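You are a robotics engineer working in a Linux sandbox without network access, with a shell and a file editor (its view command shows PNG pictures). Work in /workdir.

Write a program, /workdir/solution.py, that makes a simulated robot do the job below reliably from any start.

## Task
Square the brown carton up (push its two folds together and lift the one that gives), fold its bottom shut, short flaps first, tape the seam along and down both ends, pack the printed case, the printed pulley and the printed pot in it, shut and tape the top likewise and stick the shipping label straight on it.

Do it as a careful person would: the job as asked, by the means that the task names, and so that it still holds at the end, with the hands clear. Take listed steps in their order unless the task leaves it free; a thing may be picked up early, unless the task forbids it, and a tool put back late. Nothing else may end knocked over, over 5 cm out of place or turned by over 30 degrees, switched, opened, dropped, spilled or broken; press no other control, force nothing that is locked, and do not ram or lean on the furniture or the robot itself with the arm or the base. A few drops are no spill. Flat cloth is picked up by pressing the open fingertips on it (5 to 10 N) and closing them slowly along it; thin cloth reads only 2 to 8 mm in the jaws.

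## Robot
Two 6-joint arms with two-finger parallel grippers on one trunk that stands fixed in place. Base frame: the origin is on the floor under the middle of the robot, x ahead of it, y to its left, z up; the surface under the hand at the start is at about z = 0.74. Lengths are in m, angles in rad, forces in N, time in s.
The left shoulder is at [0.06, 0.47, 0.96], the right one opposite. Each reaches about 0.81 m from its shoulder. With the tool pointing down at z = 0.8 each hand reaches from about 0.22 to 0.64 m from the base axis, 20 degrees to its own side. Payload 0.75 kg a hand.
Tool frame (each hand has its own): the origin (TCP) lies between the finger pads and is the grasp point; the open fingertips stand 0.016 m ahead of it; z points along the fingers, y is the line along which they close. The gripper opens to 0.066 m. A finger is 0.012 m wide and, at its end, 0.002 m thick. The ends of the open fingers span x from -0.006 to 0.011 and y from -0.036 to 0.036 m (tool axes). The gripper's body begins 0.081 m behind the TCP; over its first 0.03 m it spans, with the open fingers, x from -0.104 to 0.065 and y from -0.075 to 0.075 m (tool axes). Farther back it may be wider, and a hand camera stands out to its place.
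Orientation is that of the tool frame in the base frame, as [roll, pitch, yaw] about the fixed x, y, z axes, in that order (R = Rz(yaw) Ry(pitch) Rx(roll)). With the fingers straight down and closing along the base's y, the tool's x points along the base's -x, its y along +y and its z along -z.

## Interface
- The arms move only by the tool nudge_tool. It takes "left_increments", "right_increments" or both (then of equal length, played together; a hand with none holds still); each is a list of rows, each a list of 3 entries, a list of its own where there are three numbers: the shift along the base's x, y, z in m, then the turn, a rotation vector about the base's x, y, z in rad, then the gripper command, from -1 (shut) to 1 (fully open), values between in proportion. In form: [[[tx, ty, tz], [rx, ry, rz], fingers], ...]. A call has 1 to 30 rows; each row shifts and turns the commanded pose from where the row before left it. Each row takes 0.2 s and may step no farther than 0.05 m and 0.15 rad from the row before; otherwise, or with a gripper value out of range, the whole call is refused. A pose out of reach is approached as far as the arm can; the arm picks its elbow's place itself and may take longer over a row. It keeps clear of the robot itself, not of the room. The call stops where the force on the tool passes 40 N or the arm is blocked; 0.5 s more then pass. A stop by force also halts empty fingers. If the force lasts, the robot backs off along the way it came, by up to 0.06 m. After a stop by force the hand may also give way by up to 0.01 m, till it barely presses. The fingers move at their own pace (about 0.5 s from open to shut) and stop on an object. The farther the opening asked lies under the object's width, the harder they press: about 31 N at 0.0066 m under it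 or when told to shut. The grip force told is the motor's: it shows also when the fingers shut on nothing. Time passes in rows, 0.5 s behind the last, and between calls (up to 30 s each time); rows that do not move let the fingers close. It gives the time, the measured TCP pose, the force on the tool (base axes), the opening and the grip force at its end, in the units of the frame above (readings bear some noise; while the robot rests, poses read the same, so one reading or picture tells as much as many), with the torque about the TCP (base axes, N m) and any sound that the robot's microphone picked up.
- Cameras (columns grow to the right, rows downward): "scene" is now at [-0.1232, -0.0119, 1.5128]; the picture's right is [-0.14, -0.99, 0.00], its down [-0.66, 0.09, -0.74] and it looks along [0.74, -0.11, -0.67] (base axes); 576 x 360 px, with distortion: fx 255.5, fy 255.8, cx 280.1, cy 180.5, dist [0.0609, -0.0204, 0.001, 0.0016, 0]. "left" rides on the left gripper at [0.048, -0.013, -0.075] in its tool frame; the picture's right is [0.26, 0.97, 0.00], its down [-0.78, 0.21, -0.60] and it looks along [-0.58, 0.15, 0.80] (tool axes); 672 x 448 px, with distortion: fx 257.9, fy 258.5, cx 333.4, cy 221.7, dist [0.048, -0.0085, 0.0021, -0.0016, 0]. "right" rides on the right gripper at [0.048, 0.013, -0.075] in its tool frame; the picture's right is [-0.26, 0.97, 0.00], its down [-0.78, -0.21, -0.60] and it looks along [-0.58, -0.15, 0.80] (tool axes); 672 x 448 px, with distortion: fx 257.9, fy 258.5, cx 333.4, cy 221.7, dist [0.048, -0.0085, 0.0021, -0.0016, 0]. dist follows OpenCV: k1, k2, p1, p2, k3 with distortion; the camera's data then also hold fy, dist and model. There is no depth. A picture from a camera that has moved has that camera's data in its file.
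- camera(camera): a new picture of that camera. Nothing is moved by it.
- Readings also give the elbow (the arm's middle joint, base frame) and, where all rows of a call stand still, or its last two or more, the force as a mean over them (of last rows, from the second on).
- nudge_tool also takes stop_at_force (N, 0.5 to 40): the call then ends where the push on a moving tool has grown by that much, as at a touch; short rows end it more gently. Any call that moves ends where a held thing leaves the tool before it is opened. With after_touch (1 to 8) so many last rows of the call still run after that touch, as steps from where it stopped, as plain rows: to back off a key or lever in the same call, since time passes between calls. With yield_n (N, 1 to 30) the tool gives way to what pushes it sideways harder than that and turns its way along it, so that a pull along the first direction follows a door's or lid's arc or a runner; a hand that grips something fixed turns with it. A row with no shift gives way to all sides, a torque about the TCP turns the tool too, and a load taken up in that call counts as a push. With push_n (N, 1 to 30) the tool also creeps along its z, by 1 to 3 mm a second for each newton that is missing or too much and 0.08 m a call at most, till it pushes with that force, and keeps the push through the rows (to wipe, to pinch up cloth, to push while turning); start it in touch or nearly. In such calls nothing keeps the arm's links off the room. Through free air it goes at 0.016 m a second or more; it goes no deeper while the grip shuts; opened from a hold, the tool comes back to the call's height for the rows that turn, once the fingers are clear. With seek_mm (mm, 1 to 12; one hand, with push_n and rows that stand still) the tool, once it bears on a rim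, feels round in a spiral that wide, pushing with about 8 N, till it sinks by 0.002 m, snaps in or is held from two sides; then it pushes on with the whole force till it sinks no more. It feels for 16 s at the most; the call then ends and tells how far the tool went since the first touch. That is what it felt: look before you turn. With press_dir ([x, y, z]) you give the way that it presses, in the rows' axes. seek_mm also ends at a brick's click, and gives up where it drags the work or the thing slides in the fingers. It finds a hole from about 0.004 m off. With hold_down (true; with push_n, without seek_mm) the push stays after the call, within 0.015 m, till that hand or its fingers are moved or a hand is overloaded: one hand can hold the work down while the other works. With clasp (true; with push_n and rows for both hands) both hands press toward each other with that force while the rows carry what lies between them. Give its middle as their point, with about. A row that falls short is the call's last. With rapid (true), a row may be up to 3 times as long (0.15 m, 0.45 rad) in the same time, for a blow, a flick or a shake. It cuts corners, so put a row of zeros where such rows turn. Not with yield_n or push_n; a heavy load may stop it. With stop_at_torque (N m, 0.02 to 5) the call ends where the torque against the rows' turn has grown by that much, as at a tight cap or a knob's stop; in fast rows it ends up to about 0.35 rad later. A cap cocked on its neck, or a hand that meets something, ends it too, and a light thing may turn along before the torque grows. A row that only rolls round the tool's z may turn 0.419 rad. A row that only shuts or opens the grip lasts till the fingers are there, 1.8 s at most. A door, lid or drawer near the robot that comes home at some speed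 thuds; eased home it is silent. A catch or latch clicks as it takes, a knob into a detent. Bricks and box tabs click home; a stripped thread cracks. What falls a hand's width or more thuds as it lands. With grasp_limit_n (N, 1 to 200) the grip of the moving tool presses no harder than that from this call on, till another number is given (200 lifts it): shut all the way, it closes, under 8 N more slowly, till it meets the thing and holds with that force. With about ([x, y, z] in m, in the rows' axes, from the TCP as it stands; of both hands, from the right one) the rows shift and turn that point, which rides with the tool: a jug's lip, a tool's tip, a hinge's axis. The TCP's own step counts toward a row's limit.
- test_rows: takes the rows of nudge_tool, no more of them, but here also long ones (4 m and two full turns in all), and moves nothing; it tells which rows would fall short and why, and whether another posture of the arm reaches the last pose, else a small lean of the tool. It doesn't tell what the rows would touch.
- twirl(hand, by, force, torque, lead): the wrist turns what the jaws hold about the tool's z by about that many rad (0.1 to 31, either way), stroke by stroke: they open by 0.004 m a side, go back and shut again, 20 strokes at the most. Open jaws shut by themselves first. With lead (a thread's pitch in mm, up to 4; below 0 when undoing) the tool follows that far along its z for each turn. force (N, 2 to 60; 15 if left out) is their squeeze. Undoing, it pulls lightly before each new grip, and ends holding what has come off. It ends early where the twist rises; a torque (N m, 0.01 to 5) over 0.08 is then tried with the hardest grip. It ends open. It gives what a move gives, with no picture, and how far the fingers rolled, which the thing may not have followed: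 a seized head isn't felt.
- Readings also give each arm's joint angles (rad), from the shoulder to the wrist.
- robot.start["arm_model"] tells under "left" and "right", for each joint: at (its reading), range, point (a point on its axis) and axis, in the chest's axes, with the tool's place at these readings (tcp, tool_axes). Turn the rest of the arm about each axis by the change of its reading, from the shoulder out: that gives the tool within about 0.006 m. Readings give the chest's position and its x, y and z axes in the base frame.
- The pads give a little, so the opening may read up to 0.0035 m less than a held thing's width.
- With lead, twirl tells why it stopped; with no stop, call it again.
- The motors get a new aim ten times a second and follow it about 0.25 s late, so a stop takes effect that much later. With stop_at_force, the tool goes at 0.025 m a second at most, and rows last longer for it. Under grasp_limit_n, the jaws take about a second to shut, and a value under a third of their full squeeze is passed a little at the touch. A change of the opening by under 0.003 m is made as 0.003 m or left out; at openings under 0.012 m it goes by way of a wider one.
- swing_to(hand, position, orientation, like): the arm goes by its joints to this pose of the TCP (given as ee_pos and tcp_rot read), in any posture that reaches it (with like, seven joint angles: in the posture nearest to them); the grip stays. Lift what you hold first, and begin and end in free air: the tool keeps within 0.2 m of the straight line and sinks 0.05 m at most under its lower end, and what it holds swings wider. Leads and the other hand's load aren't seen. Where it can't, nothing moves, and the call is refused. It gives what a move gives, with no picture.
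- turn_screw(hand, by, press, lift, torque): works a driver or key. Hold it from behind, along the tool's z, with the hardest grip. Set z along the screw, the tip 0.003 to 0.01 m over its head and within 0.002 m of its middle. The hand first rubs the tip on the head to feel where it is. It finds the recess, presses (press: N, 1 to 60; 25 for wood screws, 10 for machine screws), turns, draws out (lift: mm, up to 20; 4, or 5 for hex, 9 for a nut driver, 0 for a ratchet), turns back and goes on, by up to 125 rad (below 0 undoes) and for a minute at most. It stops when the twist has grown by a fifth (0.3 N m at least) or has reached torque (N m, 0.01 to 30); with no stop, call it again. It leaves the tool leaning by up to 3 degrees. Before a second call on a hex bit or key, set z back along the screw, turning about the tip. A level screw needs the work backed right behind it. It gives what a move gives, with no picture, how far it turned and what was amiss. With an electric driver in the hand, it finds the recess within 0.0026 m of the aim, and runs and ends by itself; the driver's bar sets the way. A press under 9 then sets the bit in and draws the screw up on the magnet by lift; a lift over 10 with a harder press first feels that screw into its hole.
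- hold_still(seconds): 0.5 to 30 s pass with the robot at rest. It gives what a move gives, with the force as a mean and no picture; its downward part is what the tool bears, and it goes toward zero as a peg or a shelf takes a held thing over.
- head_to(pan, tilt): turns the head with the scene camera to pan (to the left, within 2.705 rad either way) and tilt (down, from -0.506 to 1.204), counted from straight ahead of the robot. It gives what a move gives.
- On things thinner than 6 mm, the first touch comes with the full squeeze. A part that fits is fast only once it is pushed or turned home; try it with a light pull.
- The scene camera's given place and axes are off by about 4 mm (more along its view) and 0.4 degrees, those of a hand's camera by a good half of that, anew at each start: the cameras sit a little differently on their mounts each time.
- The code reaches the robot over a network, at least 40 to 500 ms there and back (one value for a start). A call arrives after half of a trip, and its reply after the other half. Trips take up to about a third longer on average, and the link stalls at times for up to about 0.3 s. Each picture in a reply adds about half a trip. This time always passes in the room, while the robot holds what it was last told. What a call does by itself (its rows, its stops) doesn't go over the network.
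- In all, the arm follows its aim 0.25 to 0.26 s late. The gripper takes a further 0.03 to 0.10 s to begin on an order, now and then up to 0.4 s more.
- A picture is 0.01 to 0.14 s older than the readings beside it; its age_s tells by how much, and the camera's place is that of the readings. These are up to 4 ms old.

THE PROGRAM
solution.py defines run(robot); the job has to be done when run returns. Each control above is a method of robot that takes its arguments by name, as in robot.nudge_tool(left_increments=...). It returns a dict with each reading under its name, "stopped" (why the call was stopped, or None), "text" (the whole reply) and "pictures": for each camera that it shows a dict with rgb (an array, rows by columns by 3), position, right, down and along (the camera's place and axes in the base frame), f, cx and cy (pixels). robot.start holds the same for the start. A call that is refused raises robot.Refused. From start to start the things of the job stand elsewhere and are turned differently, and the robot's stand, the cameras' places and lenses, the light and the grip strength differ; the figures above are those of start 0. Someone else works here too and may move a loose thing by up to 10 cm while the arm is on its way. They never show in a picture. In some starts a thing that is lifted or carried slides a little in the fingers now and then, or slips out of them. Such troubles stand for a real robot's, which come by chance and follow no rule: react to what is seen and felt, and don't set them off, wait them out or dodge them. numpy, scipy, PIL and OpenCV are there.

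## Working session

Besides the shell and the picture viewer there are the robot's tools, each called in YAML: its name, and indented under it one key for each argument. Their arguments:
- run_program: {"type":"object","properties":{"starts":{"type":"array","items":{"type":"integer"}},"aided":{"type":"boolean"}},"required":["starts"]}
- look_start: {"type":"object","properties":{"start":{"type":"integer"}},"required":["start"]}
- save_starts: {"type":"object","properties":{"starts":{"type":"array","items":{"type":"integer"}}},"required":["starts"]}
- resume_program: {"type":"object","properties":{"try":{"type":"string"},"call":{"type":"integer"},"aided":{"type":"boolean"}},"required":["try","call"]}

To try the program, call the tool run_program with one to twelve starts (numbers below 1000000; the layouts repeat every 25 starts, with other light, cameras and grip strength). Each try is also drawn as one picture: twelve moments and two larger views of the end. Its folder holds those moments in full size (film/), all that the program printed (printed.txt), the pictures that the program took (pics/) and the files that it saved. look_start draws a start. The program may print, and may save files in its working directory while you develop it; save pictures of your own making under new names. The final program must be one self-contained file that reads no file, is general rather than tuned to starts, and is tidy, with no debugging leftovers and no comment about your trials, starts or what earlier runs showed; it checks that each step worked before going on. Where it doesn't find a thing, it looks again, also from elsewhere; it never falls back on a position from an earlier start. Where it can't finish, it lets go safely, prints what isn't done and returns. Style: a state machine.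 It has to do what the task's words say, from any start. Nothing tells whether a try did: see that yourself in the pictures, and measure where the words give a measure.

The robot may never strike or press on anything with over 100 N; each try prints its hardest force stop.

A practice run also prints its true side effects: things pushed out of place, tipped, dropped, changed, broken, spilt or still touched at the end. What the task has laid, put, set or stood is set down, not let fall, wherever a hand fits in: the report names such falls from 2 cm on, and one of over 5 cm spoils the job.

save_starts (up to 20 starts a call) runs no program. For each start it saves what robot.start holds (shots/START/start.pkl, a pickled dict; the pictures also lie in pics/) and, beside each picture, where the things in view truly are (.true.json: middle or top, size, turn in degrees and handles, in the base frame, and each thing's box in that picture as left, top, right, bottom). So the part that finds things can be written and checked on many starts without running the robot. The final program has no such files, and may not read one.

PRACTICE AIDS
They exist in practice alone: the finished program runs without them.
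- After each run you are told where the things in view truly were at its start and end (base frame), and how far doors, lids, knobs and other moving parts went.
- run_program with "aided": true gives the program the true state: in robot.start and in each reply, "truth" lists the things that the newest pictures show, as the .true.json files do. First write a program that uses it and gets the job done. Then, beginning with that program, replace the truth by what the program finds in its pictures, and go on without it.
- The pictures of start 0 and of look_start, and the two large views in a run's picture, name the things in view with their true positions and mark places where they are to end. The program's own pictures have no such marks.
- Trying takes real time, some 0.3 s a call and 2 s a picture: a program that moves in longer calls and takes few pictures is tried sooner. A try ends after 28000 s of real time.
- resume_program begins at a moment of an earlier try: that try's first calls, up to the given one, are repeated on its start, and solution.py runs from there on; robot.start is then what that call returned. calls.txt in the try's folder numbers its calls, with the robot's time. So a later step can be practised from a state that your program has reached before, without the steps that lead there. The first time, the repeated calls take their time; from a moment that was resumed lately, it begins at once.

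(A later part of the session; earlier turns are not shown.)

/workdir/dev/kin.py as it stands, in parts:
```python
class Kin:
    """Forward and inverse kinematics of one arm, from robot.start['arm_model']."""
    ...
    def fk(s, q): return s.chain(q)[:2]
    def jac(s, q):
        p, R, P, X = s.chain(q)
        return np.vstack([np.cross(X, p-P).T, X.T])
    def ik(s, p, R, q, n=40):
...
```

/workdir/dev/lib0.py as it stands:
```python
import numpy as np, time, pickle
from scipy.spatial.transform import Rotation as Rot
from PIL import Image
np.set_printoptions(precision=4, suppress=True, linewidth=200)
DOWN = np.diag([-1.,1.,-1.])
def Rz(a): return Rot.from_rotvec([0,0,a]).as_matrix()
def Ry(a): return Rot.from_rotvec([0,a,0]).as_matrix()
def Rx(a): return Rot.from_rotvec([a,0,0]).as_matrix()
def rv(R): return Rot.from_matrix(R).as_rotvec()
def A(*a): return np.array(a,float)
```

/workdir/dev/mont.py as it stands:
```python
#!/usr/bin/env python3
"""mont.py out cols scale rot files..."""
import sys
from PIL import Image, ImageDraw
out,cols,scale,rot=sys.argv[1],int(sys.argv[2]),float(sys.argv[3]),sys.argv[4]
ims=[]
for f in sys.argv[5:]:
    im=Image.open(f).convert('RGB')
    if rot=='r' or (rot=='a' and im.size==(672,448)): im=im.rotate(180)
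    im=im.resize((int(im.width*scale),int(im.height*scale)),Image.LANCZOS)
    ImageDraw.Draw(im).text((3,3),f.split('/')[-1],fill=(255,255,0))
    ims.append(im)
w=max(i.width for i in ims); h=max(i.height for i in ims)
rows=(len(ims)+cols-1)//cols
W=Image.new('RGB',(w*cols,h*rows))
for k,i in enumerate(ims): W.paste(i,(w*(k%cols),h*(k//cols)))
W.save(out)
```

run_program:
  starts: [0,1,2,3]
  aided: true

```text
start 0: the program ran to its end; ended at 56 s after 50 calls; force stops 0; side effects: none; picture: runs/005_start0/film.png
truly, at the start (base frame, m): brown carton middle [0.429, -0.052, 0.742], turned -85.0 degrees; printed case middle [0.451, 0.305, 0.763], turned -118.0 degrees; brown carton inside top [0.385, -0.055, 0.818], turned -85.0 degrees; printed pulley middle [0.53, 0.253, 0.764], turned -124.0 degrees; printed pot middle [0.609, 0.201, 0.769], turned -124.0 degrees; shipping label middle [0.61, -0.303, 0.815], turned -103.0 degrees; brown carton left bottom flap middle [0.342, -0.023, 0.748], turned to 0.0 degrees (shut 90.0, open 0.0); brown carton back bottom flap middle [0.352, -0.208, 0.751], turned to 0.0 degrees (shut 90.0, open 0.0); brown carton left wall middle [0.426, -0.017, 0.748], turned to 2.0 degrees (shut 90.0, open 0.0); brown carton front bottom flap middle [0.341, -0.059, 0.742], turned to 0.0 degrees (shut 90.0, open 0.0); parts board middle [0.53, 0.253, 0.744], turned -124.0 degrees; brown carton back wall middle [0.441, -0.201, 0.751], turned to 178.0 degrees (shut 90.0, open 0.0); brown carton left top flap middle [0.511, -0.01, 0.748], turned to 0.0 degrees (shut 90.0, open 0.0); brown carton front top flap middle [0.518, -0.045, 0.742], turned to 0.0 degrees (shut 90.0, open 0.0); brown carton back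 top flap middle [0.53, -0.194, 0.751], turned to 0.0 degrees (shut 90.0, open 0.0)
truly, at the end (base frame, m): brown carton middle [0.429, -0.052, 0.742], turned -85.0 degrees; printed case middle [0.451, 0.305, 0.763], turned -118.0 degrees; brown carton inside top [0.385, -0.055, 0.818], turned -85.0 degrees; printed pulley middle [0.53, 0.253, 0.764], turned -124.0 degrees; printed pot middle [0.609, 0.201, 0.769], turned -124.0 degrees; shipping label middle [0.61, -0.303, 0.815], turned -103.0 degrees; brown carton back wall middle [0.441, -0.201, 0.751], turned to 178.0 degrees (shut 90.0, open 0.0); brown carton back top flap middle [0.53, -0.194, 0.751], turned to 0.0 degrees (shut 90.0, open 0.0); brown carton back bottom flap middle [0.352, -0.208, 0.751], turned to 0.0 degrees (shut 90.0, open 0.0); brown carton front top flap middle [0.518, -0.045, 0.742], turned to 0.0 degrees (shut 90.0, open 0.0); brown carton left wall middle [0.426, -0.017, 0.748], turned to 2.0 degrees (shut 90.0, open 0.0); brown carton front bottom flap middle [0.341, -0.059, 0.742], turned to 0.0 degrees (shut 90.0, open 0.0); brown carton left top flap middle [0.511, -0.01, 0.748], turned to 0.0 degrees (shut 90.0, open 0.0); brown carton left bottom flap middle [0.342, -0.023, 0.748], turned to 0.0 degrees (shut 90.0, open 0.0); label feeder middle [0.635, -0.309, 0.777], turned -103.0 degrees; parts board middle [0.53, 0.253, 0.744], turned -124.0 degrees
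truly, parts that move: brown carton left bottom flap turns from 90 (shut) to 0 (open) degrees: 0 at the start, 0 to 0 on the way, 0 at the end; brown carton back bottom flap turns from 90 (shut) to 0 (open) degrees: 0 at the start, 0 to 0 on the way, 0 at the end; brown carton left wall turns from 90 (shut) to 0 (open) degrees: 2 at the start, 2 to 2 on the way, 2 at the end; brown carton front bottom flap turns from 90 (shut) to 0 (open) degrees: 0 at the start, 0 to 0 on the way, 0 at the end; brown carton back wall turns from 90 (shut) to 0 (open) degrees: 178 at the start, 178 to 178 on the way, 178 at the end; brown carton left top flap turns from 90 (shut) to 0 (open) degrees: 0 at the start, 0 to 0 on the way, 0 at the end; brown carton front top flap turns from 90 (shut) to 0 (open) degrees: 0 at the start, 0 to 0 on the way, 0 at the end; brown carton back top flap turns from 90 (shut) to 0 (open) degrees: 0 at the start, 0 to 0 on the way, 0 at the end
read 1576
1798235166.9618638
76.6204481124878 55.9
dict_keys(['stopped', 'text', 'taken', 'truth', 'pictures']) {'name': 'brown carton', 'centre': [0.429, -0.052, 0.742], 'size': [0.22, 0.101, 0.004], 'yaw': -85.0, 'tilt': 0, 'foot_top_z': [0.74, 0.743]}

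start 1: the program ran to its end; ended at 45 s after 50 calls; force stops 0; side effects: none; picture: runs/005_start1/film.png
truly, at the start (base frame, m): brown carton middle [0.452, -0.015, 0.742], turned -88.0 degrees; printed case middle [0.542, 0.395, 0.763], turned -153.0 degrees; brown carton inside top [0.407, -0.016, 0.818], turned -88.0 degrees; printed pulley middle [0.576, 0.306, 0.764], turned -159.0 degrees; printed pot middle [0.609, 0.218, 0.769], turned -159.0 degrees; shipping label middle [0.654, -0.294, 0.815], turned -97.0 degrees; brown carton back bottom flap middle [0.368, -0.168, 0.751], turned to 0.0 degrees (shut 90.0, open 0.0); brown carton back wall middle [0.457, -0.165, 0.751], turned to 178.0 degrees (shut 90.0, open 0.0); brown carton front bottom flap middle [0.363, -0.018, 0.742], turned to 0.0 degrees (shut 90.0, open 0.0); brown carton left bottom flap middle [0.366, 0.017, 0.748], turned to 0.0 degrees (shut 90.0, open 0.0); brown carton left wall middle [0.451, 0.02, 0.748], turned to 2.0 degrees (shut 90.0, open 0.0); parts board middle [0.576, 0.306, 0.744], turned -159.0 degrees; brown carton back top flap middle [0.546, -0.162, 0.751], turned to 0.0 degrees (shut 90.0, open 0.0); brown carton left top flap middle [0.535, 0.023, 0.748], turned to 0.0 degrees (shut 90.0, open 0.0); brown carton front top flap middle [0.541, -0.012, 0.742], turned to 0.0 degrees (shut 90.0, open 0.0)
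truly, at the end (base frame, m): brown carton middle [0.452, -0.015, 0.742], turned -88.0 degrees; printed case middle [0.542, 0.395, 0.763], turned -153.0 degrees; brown carton inside top [0.407, -0.016, 0.818], turned -88.0 degrees; printed pulley middle [0.576, 0.306, 0.764], turned -159.0 degrees; printed pot middle [0.609, 0.218, 0.769], turned -159.0 degrees; shipping label middle [0.654, -0.294, 0.815], turned -97.0 degrees; brown carton back wall middle [0.457, -0.165, 0.751], turned to 178.0 degrees (shut 90.0, open 0.0); brown carton back bottom flap middle [0.368, -0.168, 0.751], turned to 0.0 degrees (shut 90.0, open 0.0); brown carton back top flap middle [0.546, -0.162, 0.751], turned to 0.0 degrees (shut 90.0, open 0.0); brown carton front bottom flap middle [0.363, -0.018, 0.742], turned to 0.0 degrees (shut 90.0, open 0.0); brown carton front top flap middle [0.541, -0.012, 0.742], turned to 0.0 degrees (shut 90.0, open 0.0); brown carton left wall middle [0.451, 0.02, 0.748], turned to 2.0 degrees (shut 90.0, open 0.0); brown carton left bottom flap middle [0.366, 0.017, 0.748], turned to 0.0 degrees (shut 90.0, open 0.0); brown carton left top flap middle [0.535, 0.023, 0.748], turned to 0.0 degrees (shut 90.0, open 0.0); label feeder middle [0.68, -0.297, 0.777], turned -97.0 degrees; red tape gun middle [0.487, -0.476, 0.769], turned -1.0 degrees
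truly, parts that move: brown carton back bottom flap turns from 90 (shut) to 0 (open) degrees: 0 at the start, 0 to 0 on the way, 0 at the end; brown carton back wall turns from 90 (shut) to 0 (open) degrees: 178 at the start, 178 to 178 on the way, 178 at the end; brown carton front bottom flap turns from 90 (shut) to 0 (open) degrees: 0 at the start, 0 to 0 on the way, 0 at the end; brown carton left bottom flap turns from 90 (shut) to 0 (open) degrees: 0 at the start, 0 to 0 on the way, 0 at the end; brown carton left wall turns from 90 (shut) to 0 (open) degrees: 2 at the start, 2 to 2 on the way, 2 at the end; brown carton back top flap turns from 90 (shut) to 0 (open) degrees: 0 at the start, 0 to 0 on the way, 0 at the end; brown carton left top flap turns from 90 (shut) to 0 (open) degrees: 0 at the start, 0 to 0 on the way, 0 at the end; brown carton front top flap turns from 90 (shut) to 0 (open) degrees: 0 at the start, 0 to 0 on the way, 0 at the end
read 1576
1798235170.0657408
64.3230209350586 45.2
dict_keys(['stopped', 'text', 'taken', 'truth', 'pictures']) {'name': 'brown carton', 'centre': [0.452, -0.015, 0.742], 'size': [0.22, 0.101, 0.004], 'yaw': -88.0, 'tilt': 0, 'foot_top_z': [0.74, 0.743]}

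start 2: the program ran to its end; ended at 41 s after 50 calls; force stops 0; side effects: none; picture: runs/005_start2/film.png
truly, at the start (base frame, m): brown carton middle [0.49, 0.021, 0.742], turned -107.0 degrees; printed case middle [0.532, 0.338, 0.763], turned -109.0 degrees; brown carton inside top [0.448, 0.034, 0.818], turned -107.0 degrees; printed pulley middle [0.618, 0.297, 0.764], turned -115.0 degrees; printed pot middle [0.704, 0.256, 0.769], turned -115.0 degrees; shipping label middle [0.664, -0.221, 0.815], turned -66.0 degrees; brown carton back bottom flap middle [0.361, -0.096, 0.751], turned to 0.0 degrees (shut 90.0, open 0.0); brown carton back wall middle [0.446, -0.122, 0.751], turned to 178.0 degrees (shut 90.0, open 0.0); brown carton front bottom flap middle [0.405, 0.047, 0.742], turned to 0.0 degrees (shut 90.0, open 0.0); brown carton left bottom flap middle [0.42, 0.08, 0.748], turned to 0.0 degrees (shut 90.0, open 0.0); brown carton back top flap middle [0.53, -0.149, 0.751], turned to 0.0 degrees (shut 90.0, open 0.0); parts board middle [0.618, 0.297, 0.744], turned -115.0 degrees; brown carton left wall middle [0.501, 0.054, 0.748], turned to 2.0 degrees (shut 90.0, open 0.0); brown carton front top flap middle [0.575, -0.005, 0.742], turned to 0.0 degrees (shut 90.0, open 0.0); brown carton left top flap middle [0.582, 0.029, 0.748], turned to 0.0 degrees (shut 90.0, open 0.0); red tape gun middle [0.465, -0.415, 0.769], turned 0.0 degrees
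truly, at the end (base frame, m): brown carton middle [0.49, 0.021, 0.742], turned -107.0 degrees; printed case middle [0.532, 0.338, 0.763], turned -109.0 degrees; brown carton inside top [0.448, 0.034, 0.818], turned -107.0 degrees; printed pulley middle [0.618, 0.297, 0.764], turned -115.0 degrees; printed pot middle [0.704, 0.256, 0.769], turned -115.0 degrees; shipping label middle [0.664, -0.221, 0.815], turned -66.0 degrees; brown carton back wall middle [0.446, -0.122, 0.751], turned to 178.0 degrees (shut 90.0, open 0.0); brown carton back top flap middle [0.53, -0.149, 0.751], turned to 0.0 degrees (shut 90.0, open 0.0); brown carton back bottom flap middle [0.361, -0.096, 0.751], turned to 0.0 degrees (shut 90.0, open 0.0); label feeder middle [0.687, -0.21, 0.777], turned -66.0 degrees; brown carton front top flap middle [0.575, -0.005, 0.742], turned to 0.0 degrees (shut 90.0, open 0.0); red tape gun middle [0.465, -0.415, 0.769], turned 0.0 degrees; brown carton left wall middle [0.501, 0.054, 0.748], turned to 2.0 degrees (shut 90.0, open 0.0); brown carton front bottom flap middle [0.405, 0.047, 0.742], turned to 0.0 degrees (shut 90.0, open 0.0); brown carton left top flap middle [0.582, 0.029, 0.748], turned to 0.0 degrees (shut 90.0, open 0.0); brown carton left bottom flap middle [0.42, 0.08, 0.748], turned to 0.0 degrees (shut 90.0, open 0.0)
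truly, parts that move: brown carton back bottom flap turns from 90 (shut) to 0 (open) degrees: 0 at the start, 0 to 0 on the way, 0 at the end; brown carton back wall turns from 90 (shut) to 0 (open) degrees: 178 at the start, 178 to 178 on the way, 178 at the end; brown carton front bottom flap turns from 90 (shut) to 0 (open) degrees: 0 at the start, 0 to 0 on the way, 0 at the end; brown carton left bottom flap turns from 90 (shut) to 0 (open) degrees: 0 at the start, 0 to 0 on the way, 0 at the end; brown carton back top flap turns from 90 (shut) to 0 (open) degrees: 0 at the start, 0 to 0 on the way, 0 at the end; brown carton left wall turns from 90 (shut) to 0 (open) degrees: 2 at the start, 2 to 2 on the way, 2 at the end; brown carton front top flap turns from 90 (shut) to 0 (open) degrees: 0 at the start, 0 to 0 on the way, 0 at the end; brown carton left top flap turns from 90 (shut) to 0 (open) degrees: 0 at the start, 0 to 0 on the way, 0 at the end
read 1576
1798235167.8079357
62.74522924423218 40.7
dict_keys(['stopped', 'text', 'taken', 'truth', 'pictures']) {'name': 'brown carton', 'centre': [0.49, 0.021, 0.742], 'size': [0.22, 0.101, 0.004], 'yaw': -107.0, 'tilt': 0, 'foot_top_z': [0.74, 0.743]}

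start 3: the program ran to its end; ended at 46 s after 50 calls; force stops 0; side effects: none; picture: runs/005_start3/film.png
truly, at the start (base frame, m): brown carton middle [0.469, 0.002, 0.742], turned -108.0 degrees; printed case middle [0.505, 0.244, 0.763], turned 46.0 degrees; brown carton inside top [0.426, 0.015, 0.818], turned -108.0 degrees; printed pulley middle [0.444, 0.317, 0.764], turned 40.0 degrees; printed pot middle [0.383, 0.389, 0.769], turned 40.0 degrees; shipping label middle [0.625, -0.279, 0.815], turned -83.0 degrees; parts board middle [0.444, 0.317, 0.744], turned 40.0 degrees; brown carton back bottom flap middle [0.338, -0.114, 0.751], turned to 0.0 degrees (shut 90.0, open 0.0); brown carton back wall middle [0.423, -0.141, 0.751], turned to 178.0 degrees (shut 90.0, open 0.0); brown carton left bottom flap middle [0.398, 0.061, 0.748], turned to 0.0 degrees (shut 90.0, open 0.0); brown carton front bottom flap middle [0.384, 0.029, 0.742], turned to 0.0 degrees (shut 90.0, open 0.0); brown carton left wall middle [0.479, 0.035, 0.748], turned to 2.0 degrees (shut 90.0, open 0.0); brown carton back top flap middle [0.507, -0.168, 0.751], turned to 0.0 degrees (shut 90.0, open 0.0); brown carton front top flap middle [0.553, -0.026, 0.742], turned to 0.0 degrees (shut 90.0, open 0.0); brown carton left top flap middle [0.56, 0.009, 0.748], turned to 0.0 degrees (shut 90.0, open 0.0); label feeder middle [0.651, -0.276, 0.777], turned -83.0 degrees
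truly, at the end (base frame, m): brown carton middle [0.469, 0.002, 0.742], turned -108.0 degrees; printed case middle [0.505, 0.244, 0.763], turned 46.0 degrees; brown carton inside top [0.426, 0.015, 0.818], turned -108.0 degrees; printed pulley middle [0.444, 0.317, 0.764], turned 40.0 degrees; printed pot middle [0.383, 0.389, 0.769], turned 40.0 degrees; shipping label middle [0.625, -0.279, 0.815], turned -83.0 degrees; brown carton back wall middle [0.423, -0.141, 0.751], turned to 178.0 degrees (shut 90.0, open 0.0); brown carton back top flap middle [0.507, -0.168, 0.751], turned to 0.0 degrees (shut 90.0, open 0.0); brown carton back bottom flap middle [0.338, -0.114, 0.751], turned to 0.0 degrees (shut 90.0, open 0.0); brown carton front top flap middle [0.553, -0.026, 0.742], turned to 0.0 degrees (shut 90.0, open 0.0); label feeder middle [0.651, -0.276, 0.777], turned -83.0 degrees; brown carton left wall middle [0.479, 0.035, 0.748], turned to 2.0 degrees (shut 90.0, open 0.0); brown carton left top flap middle [0.56, 0.009, 0.748], turned to 0.0 degrees (shut 90.0, open 0.0); brown carton front bottom flap middle [0.384, 0.029, 0.742], turned to 0.0 degrees (shut 90.0, open 0.0); brown carton left bottom flap middle [0.398, 0.061, 0.748], turned to 0.0 degrees (shut 90.0, open 0.0); parts board middle [0.444, 0.317, 0.744], turned 40.0 degrees
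truly, parts that move: brown carton back bottom flap turns from 90 (shut) to 0 (open) degrees: 0 at the start, 0 to 0 on the way, 0 at the end; brown carton back wall turns from 90 (shut) to 0 (open) degrees: 178 at the start, 178 to 178 on the way, 178 at the end; brown carton left bottom flap turns from 90 (shut) to 0 (open) degrees: 0 at the start, 0 to 0 on the way, 0 at the end; brown carton front bottom flap turns from 90 (shut) to 0 (open) degrees: 0 at the start, 0 to 0 on the way, 0 at the end; brown carton left wall turns from 90 (shut) to 0 (open) degrees: 2 at the start, 2 to 2 on the way, 2 at the end; brown carton back top flap turns from 90 (shut) to 0 (open) degrees: 0 at the start, 0 to 0 on the way, 0 at the end; brown carton front top flap turns from 90 (shut) to 0 (open) degrees: 0 at the start, 0 to 0 on the way, 0 at the end; brown carton left top flap turns from 90 (shut) to 0 (open) degrees: 0 at the start, 0 to 0 on the way, 0 at the end
read 1576
1798235171.5570705
64.24972414970398 46.2
dict_keys(['stopped', 'text', 'taken', 'truth', 'pictures']) {'name': 'brown carton', 'centre': [0.469, 0.002, 0.742], 'size': [0.22, 0.101, 0.004], 'yaw': -108.0, 'tilt': 0, 'foot_top_z': [0.74, 0.743]}
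```

```bash
cd /workdir/runs; ls; for d in 00[5-8]*; do cut -c1-400 $d/printed.txt; done
```

```text
003_start0
004_start0
005_start0
005_start1
005_start2
005_start3
read 1576
1798235166.9618638
76.6204481124878 55.9
dict_keys(['stopped', 'text', 'taken', 'truth', 'pictures']) {'name': 'brown carton', 'centre': [0.429, -0.052, 0.742], 'size': [0.22, 0.101, 0.004], 'yaw': -85.0, 'tilt': 0, 'foot_top_z': [0.74, 0.743]}
read 1576
1798235170.0657408
64.3230209350586 45.2
dict_keys(['stopped', 'text', 'taken', 'truth', 'pictures']) {'name': 'brown carton', 'centre': [0.452, -0.015, 0.742], 'size': [0.22, 0.101, 0.004], 'yaw': -88.0, 'tilt': 0, 'foot_top_z': [0.74, 0.743]}
read 1576
1798235167.8079357
62.74522924423218 40.7
dict_keys(['stopped', 'text', 'taken', 'truth', 'pictures']) {'name': 'brown carton', 'centre': [0.49, 0.021, 0.742], 'size': [0.22, 0.101, 0.004], 'yaw': -107.0, 'tilt': 0, 'foot_top_z': [0.74, 0.743]}
read 1576
1798235171.5570705
64.24972414970398 46.2
dict_keys(['stopped', 'text', 'taken', 'truth', 'pictures']) {'name': 'brown carton', 'centre': [0.469, 0.002, 0.742], 'size': [0.22, 0.101, 0.004], 'yaw': -108.0, 'tilt': 0, 'foot_top_z': [0.74, 0.743]}
```

```bash
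cd /workdir; cat > dev/an1.py <<'EOF'
exec(open('/workdir/dev/lib0.py').read()); exec(open('/workdir/dev/kin.py').read())
import matplotlib
matplotlib.use('Agg')
EOF
python3 -c "import matplotlib" ; cat > dev/an1.py <<'EOF'
exec(open('/workdir/dev/lib0.py').read()); exec(open('/workdir/dev/kin.py').read())
from scipy.optimize import least_squares
for st in range(4):
    D=pickle.load(open(f'/workdir/runs/005_start{st}/log.pkl','rb'))
    for h in ('left','right'):
        K=Kin(D['start']['arm_model'][h],A(0,0,0.96))
        q=K.q0; Q=[]; ends=[]; M=[]; fe=[]
        for path,r in D['log']:
            for p,R in path[h]:
                q,e=K.ik(p,R,q); Q.append(q)
            ends.append(len(Q)-1); m=np.array(r[h+'_joint angles'])[K.IDX]; M.append(m)
            fe.append(K.fk(m)[0]-r[h+'_ee_pos'])
        Q=np.array(Q); M=np.array(M)
        out=[]
        for j in range(6):
            def f(x):
                y=K.q0[j]; Y=[]
                for v in Q[:,j]:
                    y=np.clip(y,v-x[0],v+x[0]); Y.append(y)
                return np.array(Y)[ends]+x[1]-M[:,j]
            s=least_squares(f,[0.01,0])
            out.append('%5.1f %5.1f (%4.1f)'%(s.x[0]*1e3,s.x[1]*1e3,1e3*np.std(s.fun)))
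        print(st,h[0],' | '.join(out), 'fk',(1e3*np.abs(fe).max(0)).round(1))
EOF
python3 dev/an1.py
```

```text
0 l   3.8  -8.4 ( 5.2) |  20.7   1.9 ( 9.4) |  12.3   4.4 ( 7.4) |   6.3  12.4 ( 9.2) |   7.3  11.9 (10.5) |   9.2  -8.9 (11.5) fk [0.6 0.5 0.6]
0 r   3.2  -8.2 ( 4.2) |  12.3   4.7 ( 8.5) |  11.0  -2.0 ( 7.6) |   6.1  14.3 ( 6.3) |   8.4  16.4 ( 7.8) |   4.5  -6.8 (11.5) fk [0.7 0.5 0.7]
1 l   3.8  -5.6 ( 5.0) |  17.2   0.6 ( 6.7) |  11.8   5.4 ( 5.1) |   3.9   9.4 ( 8.7) |   8.1   7.5 ( 8.7) |   5.1  -6.7 ( 8.7) fk [0.6 0.7 0.6]
1 r   3.0  -9.5 ( 3.7) |  11.3   0.6 ( 9.0) |   7.5  -0.3 ( 6.4) |   4.3  16.3 ( 6.3) |   7.3  16.8 (10.0) |   7.5  -8.7 (10.2) fk [0.6 0.6 0.7]
2 l   2.4  -2.8 ( 5.0) |  17.7  -2.1 ( 4.8) |  12.0   7.0 ( 4.7) |   3.2   7.7 ( 9.7) |   8.6   1.3 ( 6.7) |   3.0  -1.8 ( 7.8) fk [0.8 0.6 0.7]
2 r   2.9 -10.3 ( 4.8) |  11.3   2.1 ( 8.1) |   7.5  -5.7 ( 8.5) |   6.0  16.7 ( 6.3) |   7.5  19.4 (10.6) |   6.8  -8.9 (13.5) fk [0.5 0.6 0.6]
3 l   3.8  -6.0 ( 4.1) |  16.8   2.1 ( 7.1) |  12.1   2.0 ( 4.6) |   3.8   9.1 ( 8.6) |   6.9   8.0 ( 7.3) |   5.3  -5.6 ( 7.3) fk [0.8 0.6 0.7]
3 r   2.9 -11.0 ( 4.8) |  11.1   0.0 ( 9.0) |   6.4  -5.0 ( 6.8) |   4.8  17.7 ( 7.6) |   5.7  21.0 (11.0) |   6.6  -8.8 (13.4) fk [0.5 0.5 0.6]Traceback (most recent call last):
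  File "<string>", line 1, in <module>
    import matplotlib
ModuleNotFoundError: No module named 'matplotlib'
```

```bash
cd /workdir; cat > dev/an1.py <<'EOF'
exec(open('/workdir/dev/lib0.py').read()); exec(open('/workdir/dev/kin.py').read())
from scipy.optimize import least_squares
for st in [1]:
    D=pickle.load(open(f'/workdir/runs/005_start{st}/log.pkl','rb'))
    for h in ('right',):
        K=Kin(D['start']['arm_model'][h],A(0,0,0.96))
        q=K.q0; 
        for path,r in D['log']:
            qp=q
            for p,R in path[h]:
                qp=q; q,e=K.ik(p,R,q)
            m=np.array(r[h+'_joint angles'])[K.IDX]
            Rm=Rot.from_euler('xyz', r[h+'_tcp_rot']).as_matrix()
            tau=K.jac(m).T@np.r_[r[h+'_ft_force'],r[h+'_moment']]
            print(len(path[h]),(1e3*(q-qp)).round(0).astype(int),(1e3*(m-q)).round(0).astype(int),(1e3*(r[h+'_ee_pos']-p)).round(0),(1e3*rv(Rm@R.T)).round(0),tau.round(1), r['time_s'])
print([k for k in r], r['text'][-300:])
EOF
python3 dev/an1.py
```

```text
7 [ -48   52  -48    5   19 -140] [ -3 -11   6  15  10   6] [-3. -0.  4.] [10. 10. -7.] [ 0.5  1.   3.7 -0.   2.5  0. ] 2.0
1 [  0  23 -25  19 111 -72] [ -8 -10  -1  20  11   5] [-2. -0.  5.] [ 17.  10. -11.] [ 0.2  0.8  3.  -0.2  1.9  0.1] 3.6
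2 [-65  65 -91  64  35 -91] [-6 -4  1 16 12  7] [-2. -1.  3.] [10. 14. -8.] [ 0.5  1.9  4.2 -0.4  2.8  0.1] 4.7
5 [  -3 -127  165   44  -85   76] [ -6  14  -7   9  18 -13] [-0.  0. -1.] [ 7. 20.  9.] [-0.2  0.1 -2.7  0.5 -1.6 -0.1] 6.4
1 [-61 -53 -11 -32 -17 -35] [-6  9  9 15 19  1] [-6. -0. -5.] [ 6. 40. -4.] [ 0.2  1.8  1.7 -0.3  0.3  0. ] 7.8
1 [ 14 116  -7  57 -27   6] [-11 -29  16   5  16  -3] [-6. -4.  6.] [ 8.  3. -4.] [ 0.7  0.6  3.  -0.5  1.9  0. ] 8.7
7 [ -11   43  -26   70  -33 -186] [ -9 -10   8   5  33  -1] [-6. -2.  2.] [11. 23.  8.] [ 1.2  0.2  2.6 -0.4  1.8 -0. ] 10.8
2 [ 14  20 -38 -53  -9 151] [-12 -12  13  23  24 -22] [-5. -3.  3.] [18. 14.  7.] [ 0.8  0.5  3.  -0.4  1.9  0. ] 12.4
2 [-19  65 -78  10  34 -48] [ -7  -6   9  19  17 -14] [-4. -1.  1.] [14. 13.  6.] [ 1.2  0.5  3.  -0.4  1.7  0. ] 13.4
6 [ 12 -21   1 -37  48 154] [ -9  23  -1  16   0 -12] [  1.  -1. -10.] [ 5. 22. -3.] [-1.  1. -2. -0. -2.  0.] 15.3
1 [  61  -29   41 -109  -58  170] [ -7  17   4  17   1 -16] [-1. -1. -8.] [ 6. 21.  1.] [-0.9 -0.1 -3.3  0.1 -2.1 -0. ] 17.0
1 [-37  19  -6  34 -14  42] [ 1 -2 10  9  6 -8] [-4. -0. -1.] [ 4. 13.  6.] [ 0.5  0.1  0.1  0.1  0.2 -0.1] 18.0
7 [ 34  11 -53  10  86 -62] [-12   8   6  13   5   9] [ 1. -3. -3.] [ -1.  26. -21.] [ 0.2  1.2  2.3 -0.6  0.8  0. ] 20.1
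2 [-15  68 -84  -8  22 -11] [ -7 -11  10  24   8   7] [-4. -0.  3.] [ 16.  19. -10.] [ 1.6  0.3  2.9  0.1  2.  -0. ] 21.7
2 [  27   56 -112  -22   51  -75] [-13  -3   6  23   8   7] [-1. -2.  2.] [ 12.  22. -16.] [ 0.7  0.9  3.3 -0.3  2.3  0. ] 22.8
7 [  65  -75  125  -94 -120  226] [ -9   0  -2  16  11 -13] [-0. -1.  0.] [ 0. 11. -2.] [-0.2  0.4 -2.3  0.1 -1.3  0. ] 24.9
2 [ 44 -12  47 -21 -66 -32] [ -7  -7  -6  16  24 -13] [-1. -2.  2.] [-1. 15. -3.] [-0.1  0.1 -2.3  0.  -1.2 -0. ] 26.5
1 [-39 -50  80  -6 -32 -50] [ -3 -10  -5  21  28 -21] [-3. -0.  3.] [ 1. 14.  7.] [ 0.2 -0.1 -2.6  0.2 -1.2 -0. ] 27.4
6 [ -37   87  -98    8  139 -100] [ -6 -14  12   9  13   9] [-5. -1.  4.] [ 9. 17. -8.] [ 1.4  0.1  2.2 -0.6  1.2 -0. ] 29.3
2 [-28 -55  61   6 -22  26] [ -6  19 -15   6  33  -5] [-1.  1.  1.] [14. 27. 13.] [-0.8  0.5 -2.2  0.5 -1.3 -0.1] 30.9
2 [ 11 -13  -5 -27   8  69] [-15  17  -4   9  28   1] [-1. -2. -2.] [ 9. 38. -2.] [-0.6  1.8  0.8 -0.7 -1.  -0. ] 32.1
5 [  79  -32  -18 -179   14  238] [-21  11   1  32  11 -34] [-1. -1. -4.] [ 8. 28.  5.] [-0.3  1.3  1.2 -0.2 -0.1  0. ] 33.8
3 [ 10 -51  24 -26 -13  -4] [-22   8 -20  30  27 -23] [ 1. -1.  4.] [ 8. 23. -3.] [-0.4 -0.6 -3.1 -0.  -1.4  0. ] 35.6
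1 [ -62  -22  122   28 -142 -174] [-12   1 -21  26  35 -25] [-1.  1.  5.] [ 7. 18.  6.] [ 0.2 -0.3 -2.7  0.2 -1.3 -0. ] 36.5
7 [ -9  96 -81  68  62 -89] [-5 -7  4  3 21  5] [-4. -1.  2.] [ 7. 16.  5.] [ 1.5  0.   2.5 -0.6  1.4 -0. ] 38.7
1 [  -1  -28  -91 -111   10  109] [ -8  23   2  17  27 -10] [-3.  0. -9.] [ 7. 42. 11.] [ 0.1  2.   1.8 -0.5 -0.1  0.1] 40.1
2 [ -2 -53  76   4 -71 -17] [-11  22 -16  11  43  -3] [-1.  1. -2.] [ 9. 37. 15.] [-0.5  0.1 -2.7  0.6 -1.4 -0. ] 41.2
5 [  38  111 -173  -93  139  145] [-14 -10   6  29   3 -22] [-1. -3.  3.] [20. 10.  4.] [0.2 0.8 3.2 0.  2.  0. ] 42.8
1 [ -13  105 -120    4   99   -9] [ -7 -14  15  20  -3 -12] [-3. -1.  3.] [17.  8.  4.] [0.3 1.7 4.3 0.  2.5 0. ] 44.3
1 [ 10 -13  56  84 -11  56] [-11   5  -7  11  13 -17] [ 1. -3.  1.] [4. 9. 6.] [-0.2 -1.3 -2.3 -0.  -1.1 -0.1] 45.2
['stopped', 'text', 'time_s', 'left_ee_pos', 'left_tcp_rot', 'left_ft_force', 'left_moment', 'left_gripper_width', 'left_grasp_force', 'left_joint angles', 'left_elbow', 'right_ee_pos', 'right_tcp_rot', 'right_ft_force', 'right_moment', 'right_gripper_width', 'right_grasp_force', 'right_joint angles', 'right_elbow', "left joints allow a turn about the tool's z of", "right joints allow a turn about the tool's z of", 'chest position', 'chest axes', 'head pan, tilt', 'truth', 'pictures'] 37]
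right_elbow: [0.2089, -0.371, 1.208]
left joints allow a turn about the tool's z of: [2.618, -3.316]
right joints allow a turn about the tool's z of: [2.967, -2.967]
chest position: [0.0002, 0.0, 0.96]
chest axes: [[1.0, 0.0, 0.0], [0.0, 1.0, 0.0], [0.0, 0.0, 1.0]]
head pan, tilt: [0.082, 1.012]
```

```bash
cd /workdir; cat > dev/xlib.py <<'EOF'
exec(open('/workdir/dev/lib0.py').read()); exec(open('/workdir/dev/kin.py').read())
import glob
H=('left','right'); rad=np.radians; deg=np.degrees
def unit(v): v=np.array(v,float); return v/np.linalg.norm(v)
def frame(z, x=None, y=None):
    z=unit(z)
    if x is not None:
        x=unit(np.array(x)-z*np.dot(x,z)); y=np.cross(z,x)
    else:
        y=unit(np.array(y)-z*np.dot(y,z)); x=np.cross(y,z)
    return np.column_stack([x,y,z])
def rot(ax,a): return Rot.from_rotvec(unit(ax)*a).as_matrix()
Z=A(0,0,1); X=A(1,0,0); Y=A(0,1,0)
class Bot:
    def __init__(s, robot, resume=None):
        s.robot=robot; s.r=robot.start; s.n=0; s.hist={}; s.T={}; s.v={}; s.pics={}
        if resume:
            d=pickle.load(open(f'/workdir/runs/{resume[0]}/state.pkl','rb'))
            s.n=resume[1]; s.hist={k:v for k,v in d.items() if k<=s.n}
            s.cmd,s.g,s.model,s.v,s.T=pickle.loads(d[s.n])
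        else:
            s.cmd={h:s.pose(h) for h in H}; s.g={h:1 for h in H}; s.model=robot.start['arm_model']
        s.K={h:Kin(s.model[h],A(0,0,0.96)) for h in H}
        s.note(s.r, 0)
    def note(s,r,inc=1):
        s.n+=inc
        for t in r.get('truth',[]): s.T[t['name'].replace('brown carton ','')]=t
        s.seen={t['name'].replace('brown carton ','') for t in r.get('truth',[])}
        s.save()
    def save(s):
        s.hist[s.n]=pickle.dumps((s.cmd,s.g,s.model,s.v,s.T))
        pickle.dump(s.hist,open('state.pkl','wb'))
    def pose(s,h): return np.array(s.r[h+'_ee_pos']), Rot.from_euler('xyz', s.r[h+'_tcp_rot']).as_matrix()
    def q(s,h): return np.array(s.r[h+'_joint angles'])[Kin.IDX]
    def move(s, left=None, right=None, v=0.04, w=0.14, g=None, quiet=False, **kw):
        W={h:x for h,x in (('left',left),('right',right)) if x is not None}
        for h in W:
            if isinstance(W[h],tuple): W[h]=[W[h]]
        if g: s.g.update(g)
        for h in (g or {}):
            if h not in W: W[h]=[(None,None)]
        m=max(len(x) for x in W.values())
        cur={h:s.cmd[h] for h in W}; P={h:[] for h in W}
        for k in range(m):
            tg={}; n=1
            for h in W:
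                p,R=W[h][min(k,len(W[h])-1)]
                tg[h]=(cur[h][0] if p is None else np.array(p,float), cur[h][1] if R is None else R)
                n=int(max(n,np.ceil(np.linalg.norm(tg[h][0]-cur[h][0])/v-1e-6),np.ceil(np.linalg.norm(rv(tg[h][1]@cur[h][1].T))/w-1e-6)))
            for h in W:
                d=tg[h][0]-cur[h][0]; a=rv(tg[h][1]@cur[h][1].T)
                P[h]+=[(cur[h][0]+d*(i+1)/n, Rot.from_rotvec(a*(i+1)/n).as_matrix()@cur[h][1]) for i in range(n)]
                cur[h]=tg[h]
        for h in W:
            q=s.q(h); bad=0; el=9; wr=9
            for p,R in P[h]:
                q,e=s.K[h].ik(p,R,q); bad=max(bad,e); el=min(el,q[2]); wr=min(wr,abs(q[4]))
            if bad>1e-3 or el<0.55 or wr<0.15: print('  !! IK',h,round(bad,4),'elbow',round(el,2),'wrist',round(wr,2),q.round(2))
        N=len(P[next(iter(W))])
        for i in range(0,N,30):
            rows={}
            for h in W:
                pp=[s.cmd[h]]+P[h][i:i+30]
                rows[h+'_increments']=[[[float(x) for x in b[0]-a[0]],[float(x) for x in rv(b[1]@a[1].T)],s.g[h]] for a,b in zip(pp,pp[1:])]
            s.r=r=s.robot.nudge_tool(**rows,**kw)
            for h in W:
                seg=[s.cmd[h]]+P[h][i:i+30]
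                s.cmd[h]=seg[-1]
                if r['stopped']:
                    if 'measured one' in r['stopped']: s.cmd[h]=s.pose(h)
                    else: s.cmd[h]=min(seg,key=lambda x:np.linalg.norm(x[0]-s.pose(h)[0]))
            s.note(r)
            if r['stopped']: print('  STOP',r['stopped']); break
        if not quiet:
            for h in W:
                p,R=s.pose(h)
                print(f"#{s.n} {h[0]} {p.round(3)} e{(1e3*(p-s.cmd[h][0])).round(0)} a{deg(rv(R@s.cmd[h][1].T)).round(0)} F{np.round(r[h+'_ft_force'])} w{r[h+'_gripper_width']} {r[h+'_grasp_force']}")
        for l in r['text'].split('\n'):
            if not l.startswith(('left_','right_','time_s','chest','head pan','left joints','right joints','stopped in')): print('  >>',l)
        return r
    def settle(s, left=None, right=None, n=2, tol=0.002):
        W={h:x for h,x in (('left',left),('right',right)) if x is not None}
        s.move(**W)
        for _ in range(n):
            E={h:(W[h][0]-s.pose(h)[0]) for h in W}
            if max(np.linalg.norm(e) for e in E.values())<tol: break
            s.move(**{h:(s.cmd[h][0]+E[h],None) for h in W})
    def rel(s,h,d,R=None,**kw):
        return s.move(**{h:(s.cmd[h][0]+np.array(d),None if R is None else R@s.cmd[h][1])},**kw)
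    def grip(s,h,g,**kw): return s.move(g={h:g},**kw)
    def wait(s,t=1):
        s.r=s.robot.hold_still(seconds=t); s.note(s.r)
    def head(s,pan,tilt):
        s.r=s.robot.head_to(pan=pan,tilt=tilt); s.note(s.r)
    def snap(s,*cams,name=''):
        for c in cams:
            r=s.robot.camera(camera=c); s.note(r)
            p=r['pictures'][c]; f=f'{s.n:03d}{name}_{c[0]}'
            Image.fromarray(p['rgb']).save(f+'.png')
            pickle.dump(dict(pic=p,truth=r.get('truth'),r={k:v for k,v in s.r.items() if k not in('pictures','truth','text')}),open(f+'.pkl','wb'))
        return p
    def state(s):
        o=f'   #{s.n} t={s.r["time_s"]} '
        for k,t in s.T.items():
            if k not in s.seen: continue
            if 'now' in t: o+=''.join(w[0] if w!='back' else 'k' for w in k.split()).upper()+f"={t['now']:.0f} "
            elif k.startswith(('brown','red tape')) or 'tape' in k: o+=f"[{k} {t.get('centre')} y{t.get('yaw')} t{t.get('tilt')}] "
        print(o)
EOF
cat > solution.py <<'EOF'
exec(open('/workdir/dev/xlib.py').read())
def run(robot):
    b=Bot(robot)
    b.head(0,0.9)
    RL=frame([0,-0.75,-0.66],x=[0,1,-1])
    b.move(left=([0.33,0.13,0.99],frame([0,-0.85,-0.5],x=[0,1,-1])), right=([0.33,-0.10,0.98],DOWN))
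    b.snap('left')
    b.move(right=([0.33,-0.10,0.98],Rz(np.pi/2)@DOWN),g={'right':-1})
    b.snap('left','right')
    b.move(right=([0.33,-0.10,0.98],Rz(-np.pi/2)@DOWN))
    b.snap('left')
    b.move(right=([0.33,-0.0,1.04],frame([0,1,0.1],x=[0,0,-1])))
    b.snap('left','scene')
EOF
```

```text
(no output)
```

run_program:
  starts: [1]
  aided: true

```text
start 1: the program ran to its end; ended at 18 s after 11 calls; force stops 0; side effects: none; picture: runs/006_start1/film.png
truly, at the start (base frame, m): brown carton middle [0.452, -0.015, 0.742], turned -88.0 degrees; printed case middle [0.542, 0.395, 0.763], turned -153.0 degrees; brown carton inside top [0.407, -0.016, 0.818], turned -88.0 degrees; printed pulley middle [0.576, 0.306, 0.764], turned -159.0 degrees; printed pot middle [0.609, 0.218, 0.769], turned -159.0 degrees; shipping label middle [0.654, -0.294, 0.815], turned -97.0 degrees; brown carton back bottom flap middle [0.368, -0.168, 0.751], turned to 0.0 degrees (shut 90.0, open 0.0); brown carton back wall middle [0.457, -0.165, 0.751], turned to 178.0 degrees (shut 90.0, open 0.0); brown carton front bottom flap middle [0.363, -0.018, 0.742], turned to 0.0 degrees (shut 90.0, open 0.0); brown carton left bottom flap middle [0.366, 0.017, 0.748], turned to 0.0 degrees (shut 90.0, open 0.0); brown carton left wall middle [0.451, 0.02, 0.748], turned to 2.0 degrees (shut 90.0, open 0.0); parts board middle [0.576, 0.306, 0.744], turned -159.0 degrees; brown carton back top flap middle [0.546, -0.162, 0.751], turned to 0.0 degrees (shut 90.0, open 0.0); brown carton left top flap middle [0.535, 0.023, 0.748], turned to 0.0 degrees (shut 90.0, open 0.0); brown carton front top flap middle [0.541, -0.012, 0.742], turned to 0.0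 degrees (shut 90.0, open 0.0)
truly, at the end (base frame, m): printed case middle [0.542, 0.395, 0.763], turned -153.0 degrees; brown carton inside top [0.407, -0.016, 0.818], turned -88.0 degrees; printed pulley middle [0.576, 0.306, 0.764], turned -159.0 degrees; printed pot middle [0.609, 0.218, 0.769], turned -159.0 degrees; shipping label middle [0.654, -0.294, 0.815], turned -97.0 degrees; brown carton front bottom flap middle [0.363, -0.018, 0.742], turned to 0.0 degrees (shut 90.0, open 0.0); brown carton back bottom flap middle [0.368, -0.168, 0.751], turned to 0.0 degrees (shut 90.0, open 0.0); brown carton left bottom flap middle [0.366, 0.017, 0.748], turned to 0.0 degrees (shut 90.0, open 0.0); brown carton back wall middle [0.457, -0.165, 0.751], turned to 178.0 degrees (shut 90.0, open 0.0); brown carton left wall middle [0.451, 0.02, 0.748], turned to 2.0 degrees (shut 90.0, open 0.0); brown carton front top flap middle [0.541, -0.012, 0.742], turned to 0.0 degrees (shut 90.0, open 0.0); brown carton left top flap middle [0.535, 0.023, 0.748], turned to 0.0 degrees (shut 90.0, open 0.0); brown carton back top flap middle [0.546, -0.162, 0.751], turned to 0.0 degrees (shut 90.0, open 0.0); parts board middle [0.576, 0.306, 0.744], turned -159.0 degrees
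truly, parts that move: brown carton back bottom flap turns from 90 (shut) to 0 (open) degrees: 0 at the start, 0 to 0 on the way, 0 at the end; brown carton back wall turns from 90 (shut) to 0 (open) degrees: 178 at the start, 178 to 178 on the way, 178 at the end; brown carton front bottom flap turns from 90 (shut) to 0 (open) degrees: 0 at the start, 0 to 0 on the way, 0 at the end; brown carton left bottom flap turns from 90 (shut) to 0 (open) degrees: 0 at the start, 0 to 0 on the way, 0 at the end; brown carton left wall turns from 90 (shut) to 0 (open) degrees: 2 at the start, 2 to 2 on the way, 2 at the end; brown carton back top flap turns from 90 (shut) to 0 (open) degrees: 0 at the start, 0 to 0 on the way, 0 at the end; brown carton left top flap turns from 90 (shut) to 0 (open) degrees: 0 at the start, 0 to 0 on the way, 0 at the end; brown carton front top flap turns from 90 (shut) to 0 (open) degrees: 0 at the start, 0 to 0 on the way, 0 at the end
#2 l [0.329 0.13  0.993] e[-1.  0.  3.] a[-0.  1. -1.] F[-3.  1.  2.] w0.0661 0.0
#2 r [ 0.331 -0.102  0.988] e[ 1. -2.  8.] a[ 1. -1.  0.] F[2. 1. 5.] w0.0661 0.1
#4 r [ 0.328 -0.102  0.983] e[-2. -2.  3.] a[ 0.  1. -1.] F[ -8. -10.  -4.] w0.0 15.6
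#7 r [ 0.329 -0.102  0.981] e[-1. -2.  1.] a[-2. -0.  0.] F[-5. -6. -2.] w0.0 15.2
  !! IK right 0.1435 elbow 0.95 wrist 1.09 [0.79 0.35 1.95 2.23 1.09 3.05]
#9 r [ 0.329 -0.073  1.001] e[ -1. -73. -39.] a[  0. -94.  87.] F[2. 2. 3.] w0.0 15.6
  >> right hand out of reach, approached as far as the arm can: row 8 (row 8: joint 6 at its end (1 is at the shoulder); short by 0.006 m and 0.122 rad)
```

```bash
cd /workdir/runs/006_start1; ../../dev/mont.py /tmp/a.png 2 1.3 a 0*.png
```

```text
(no output)
```

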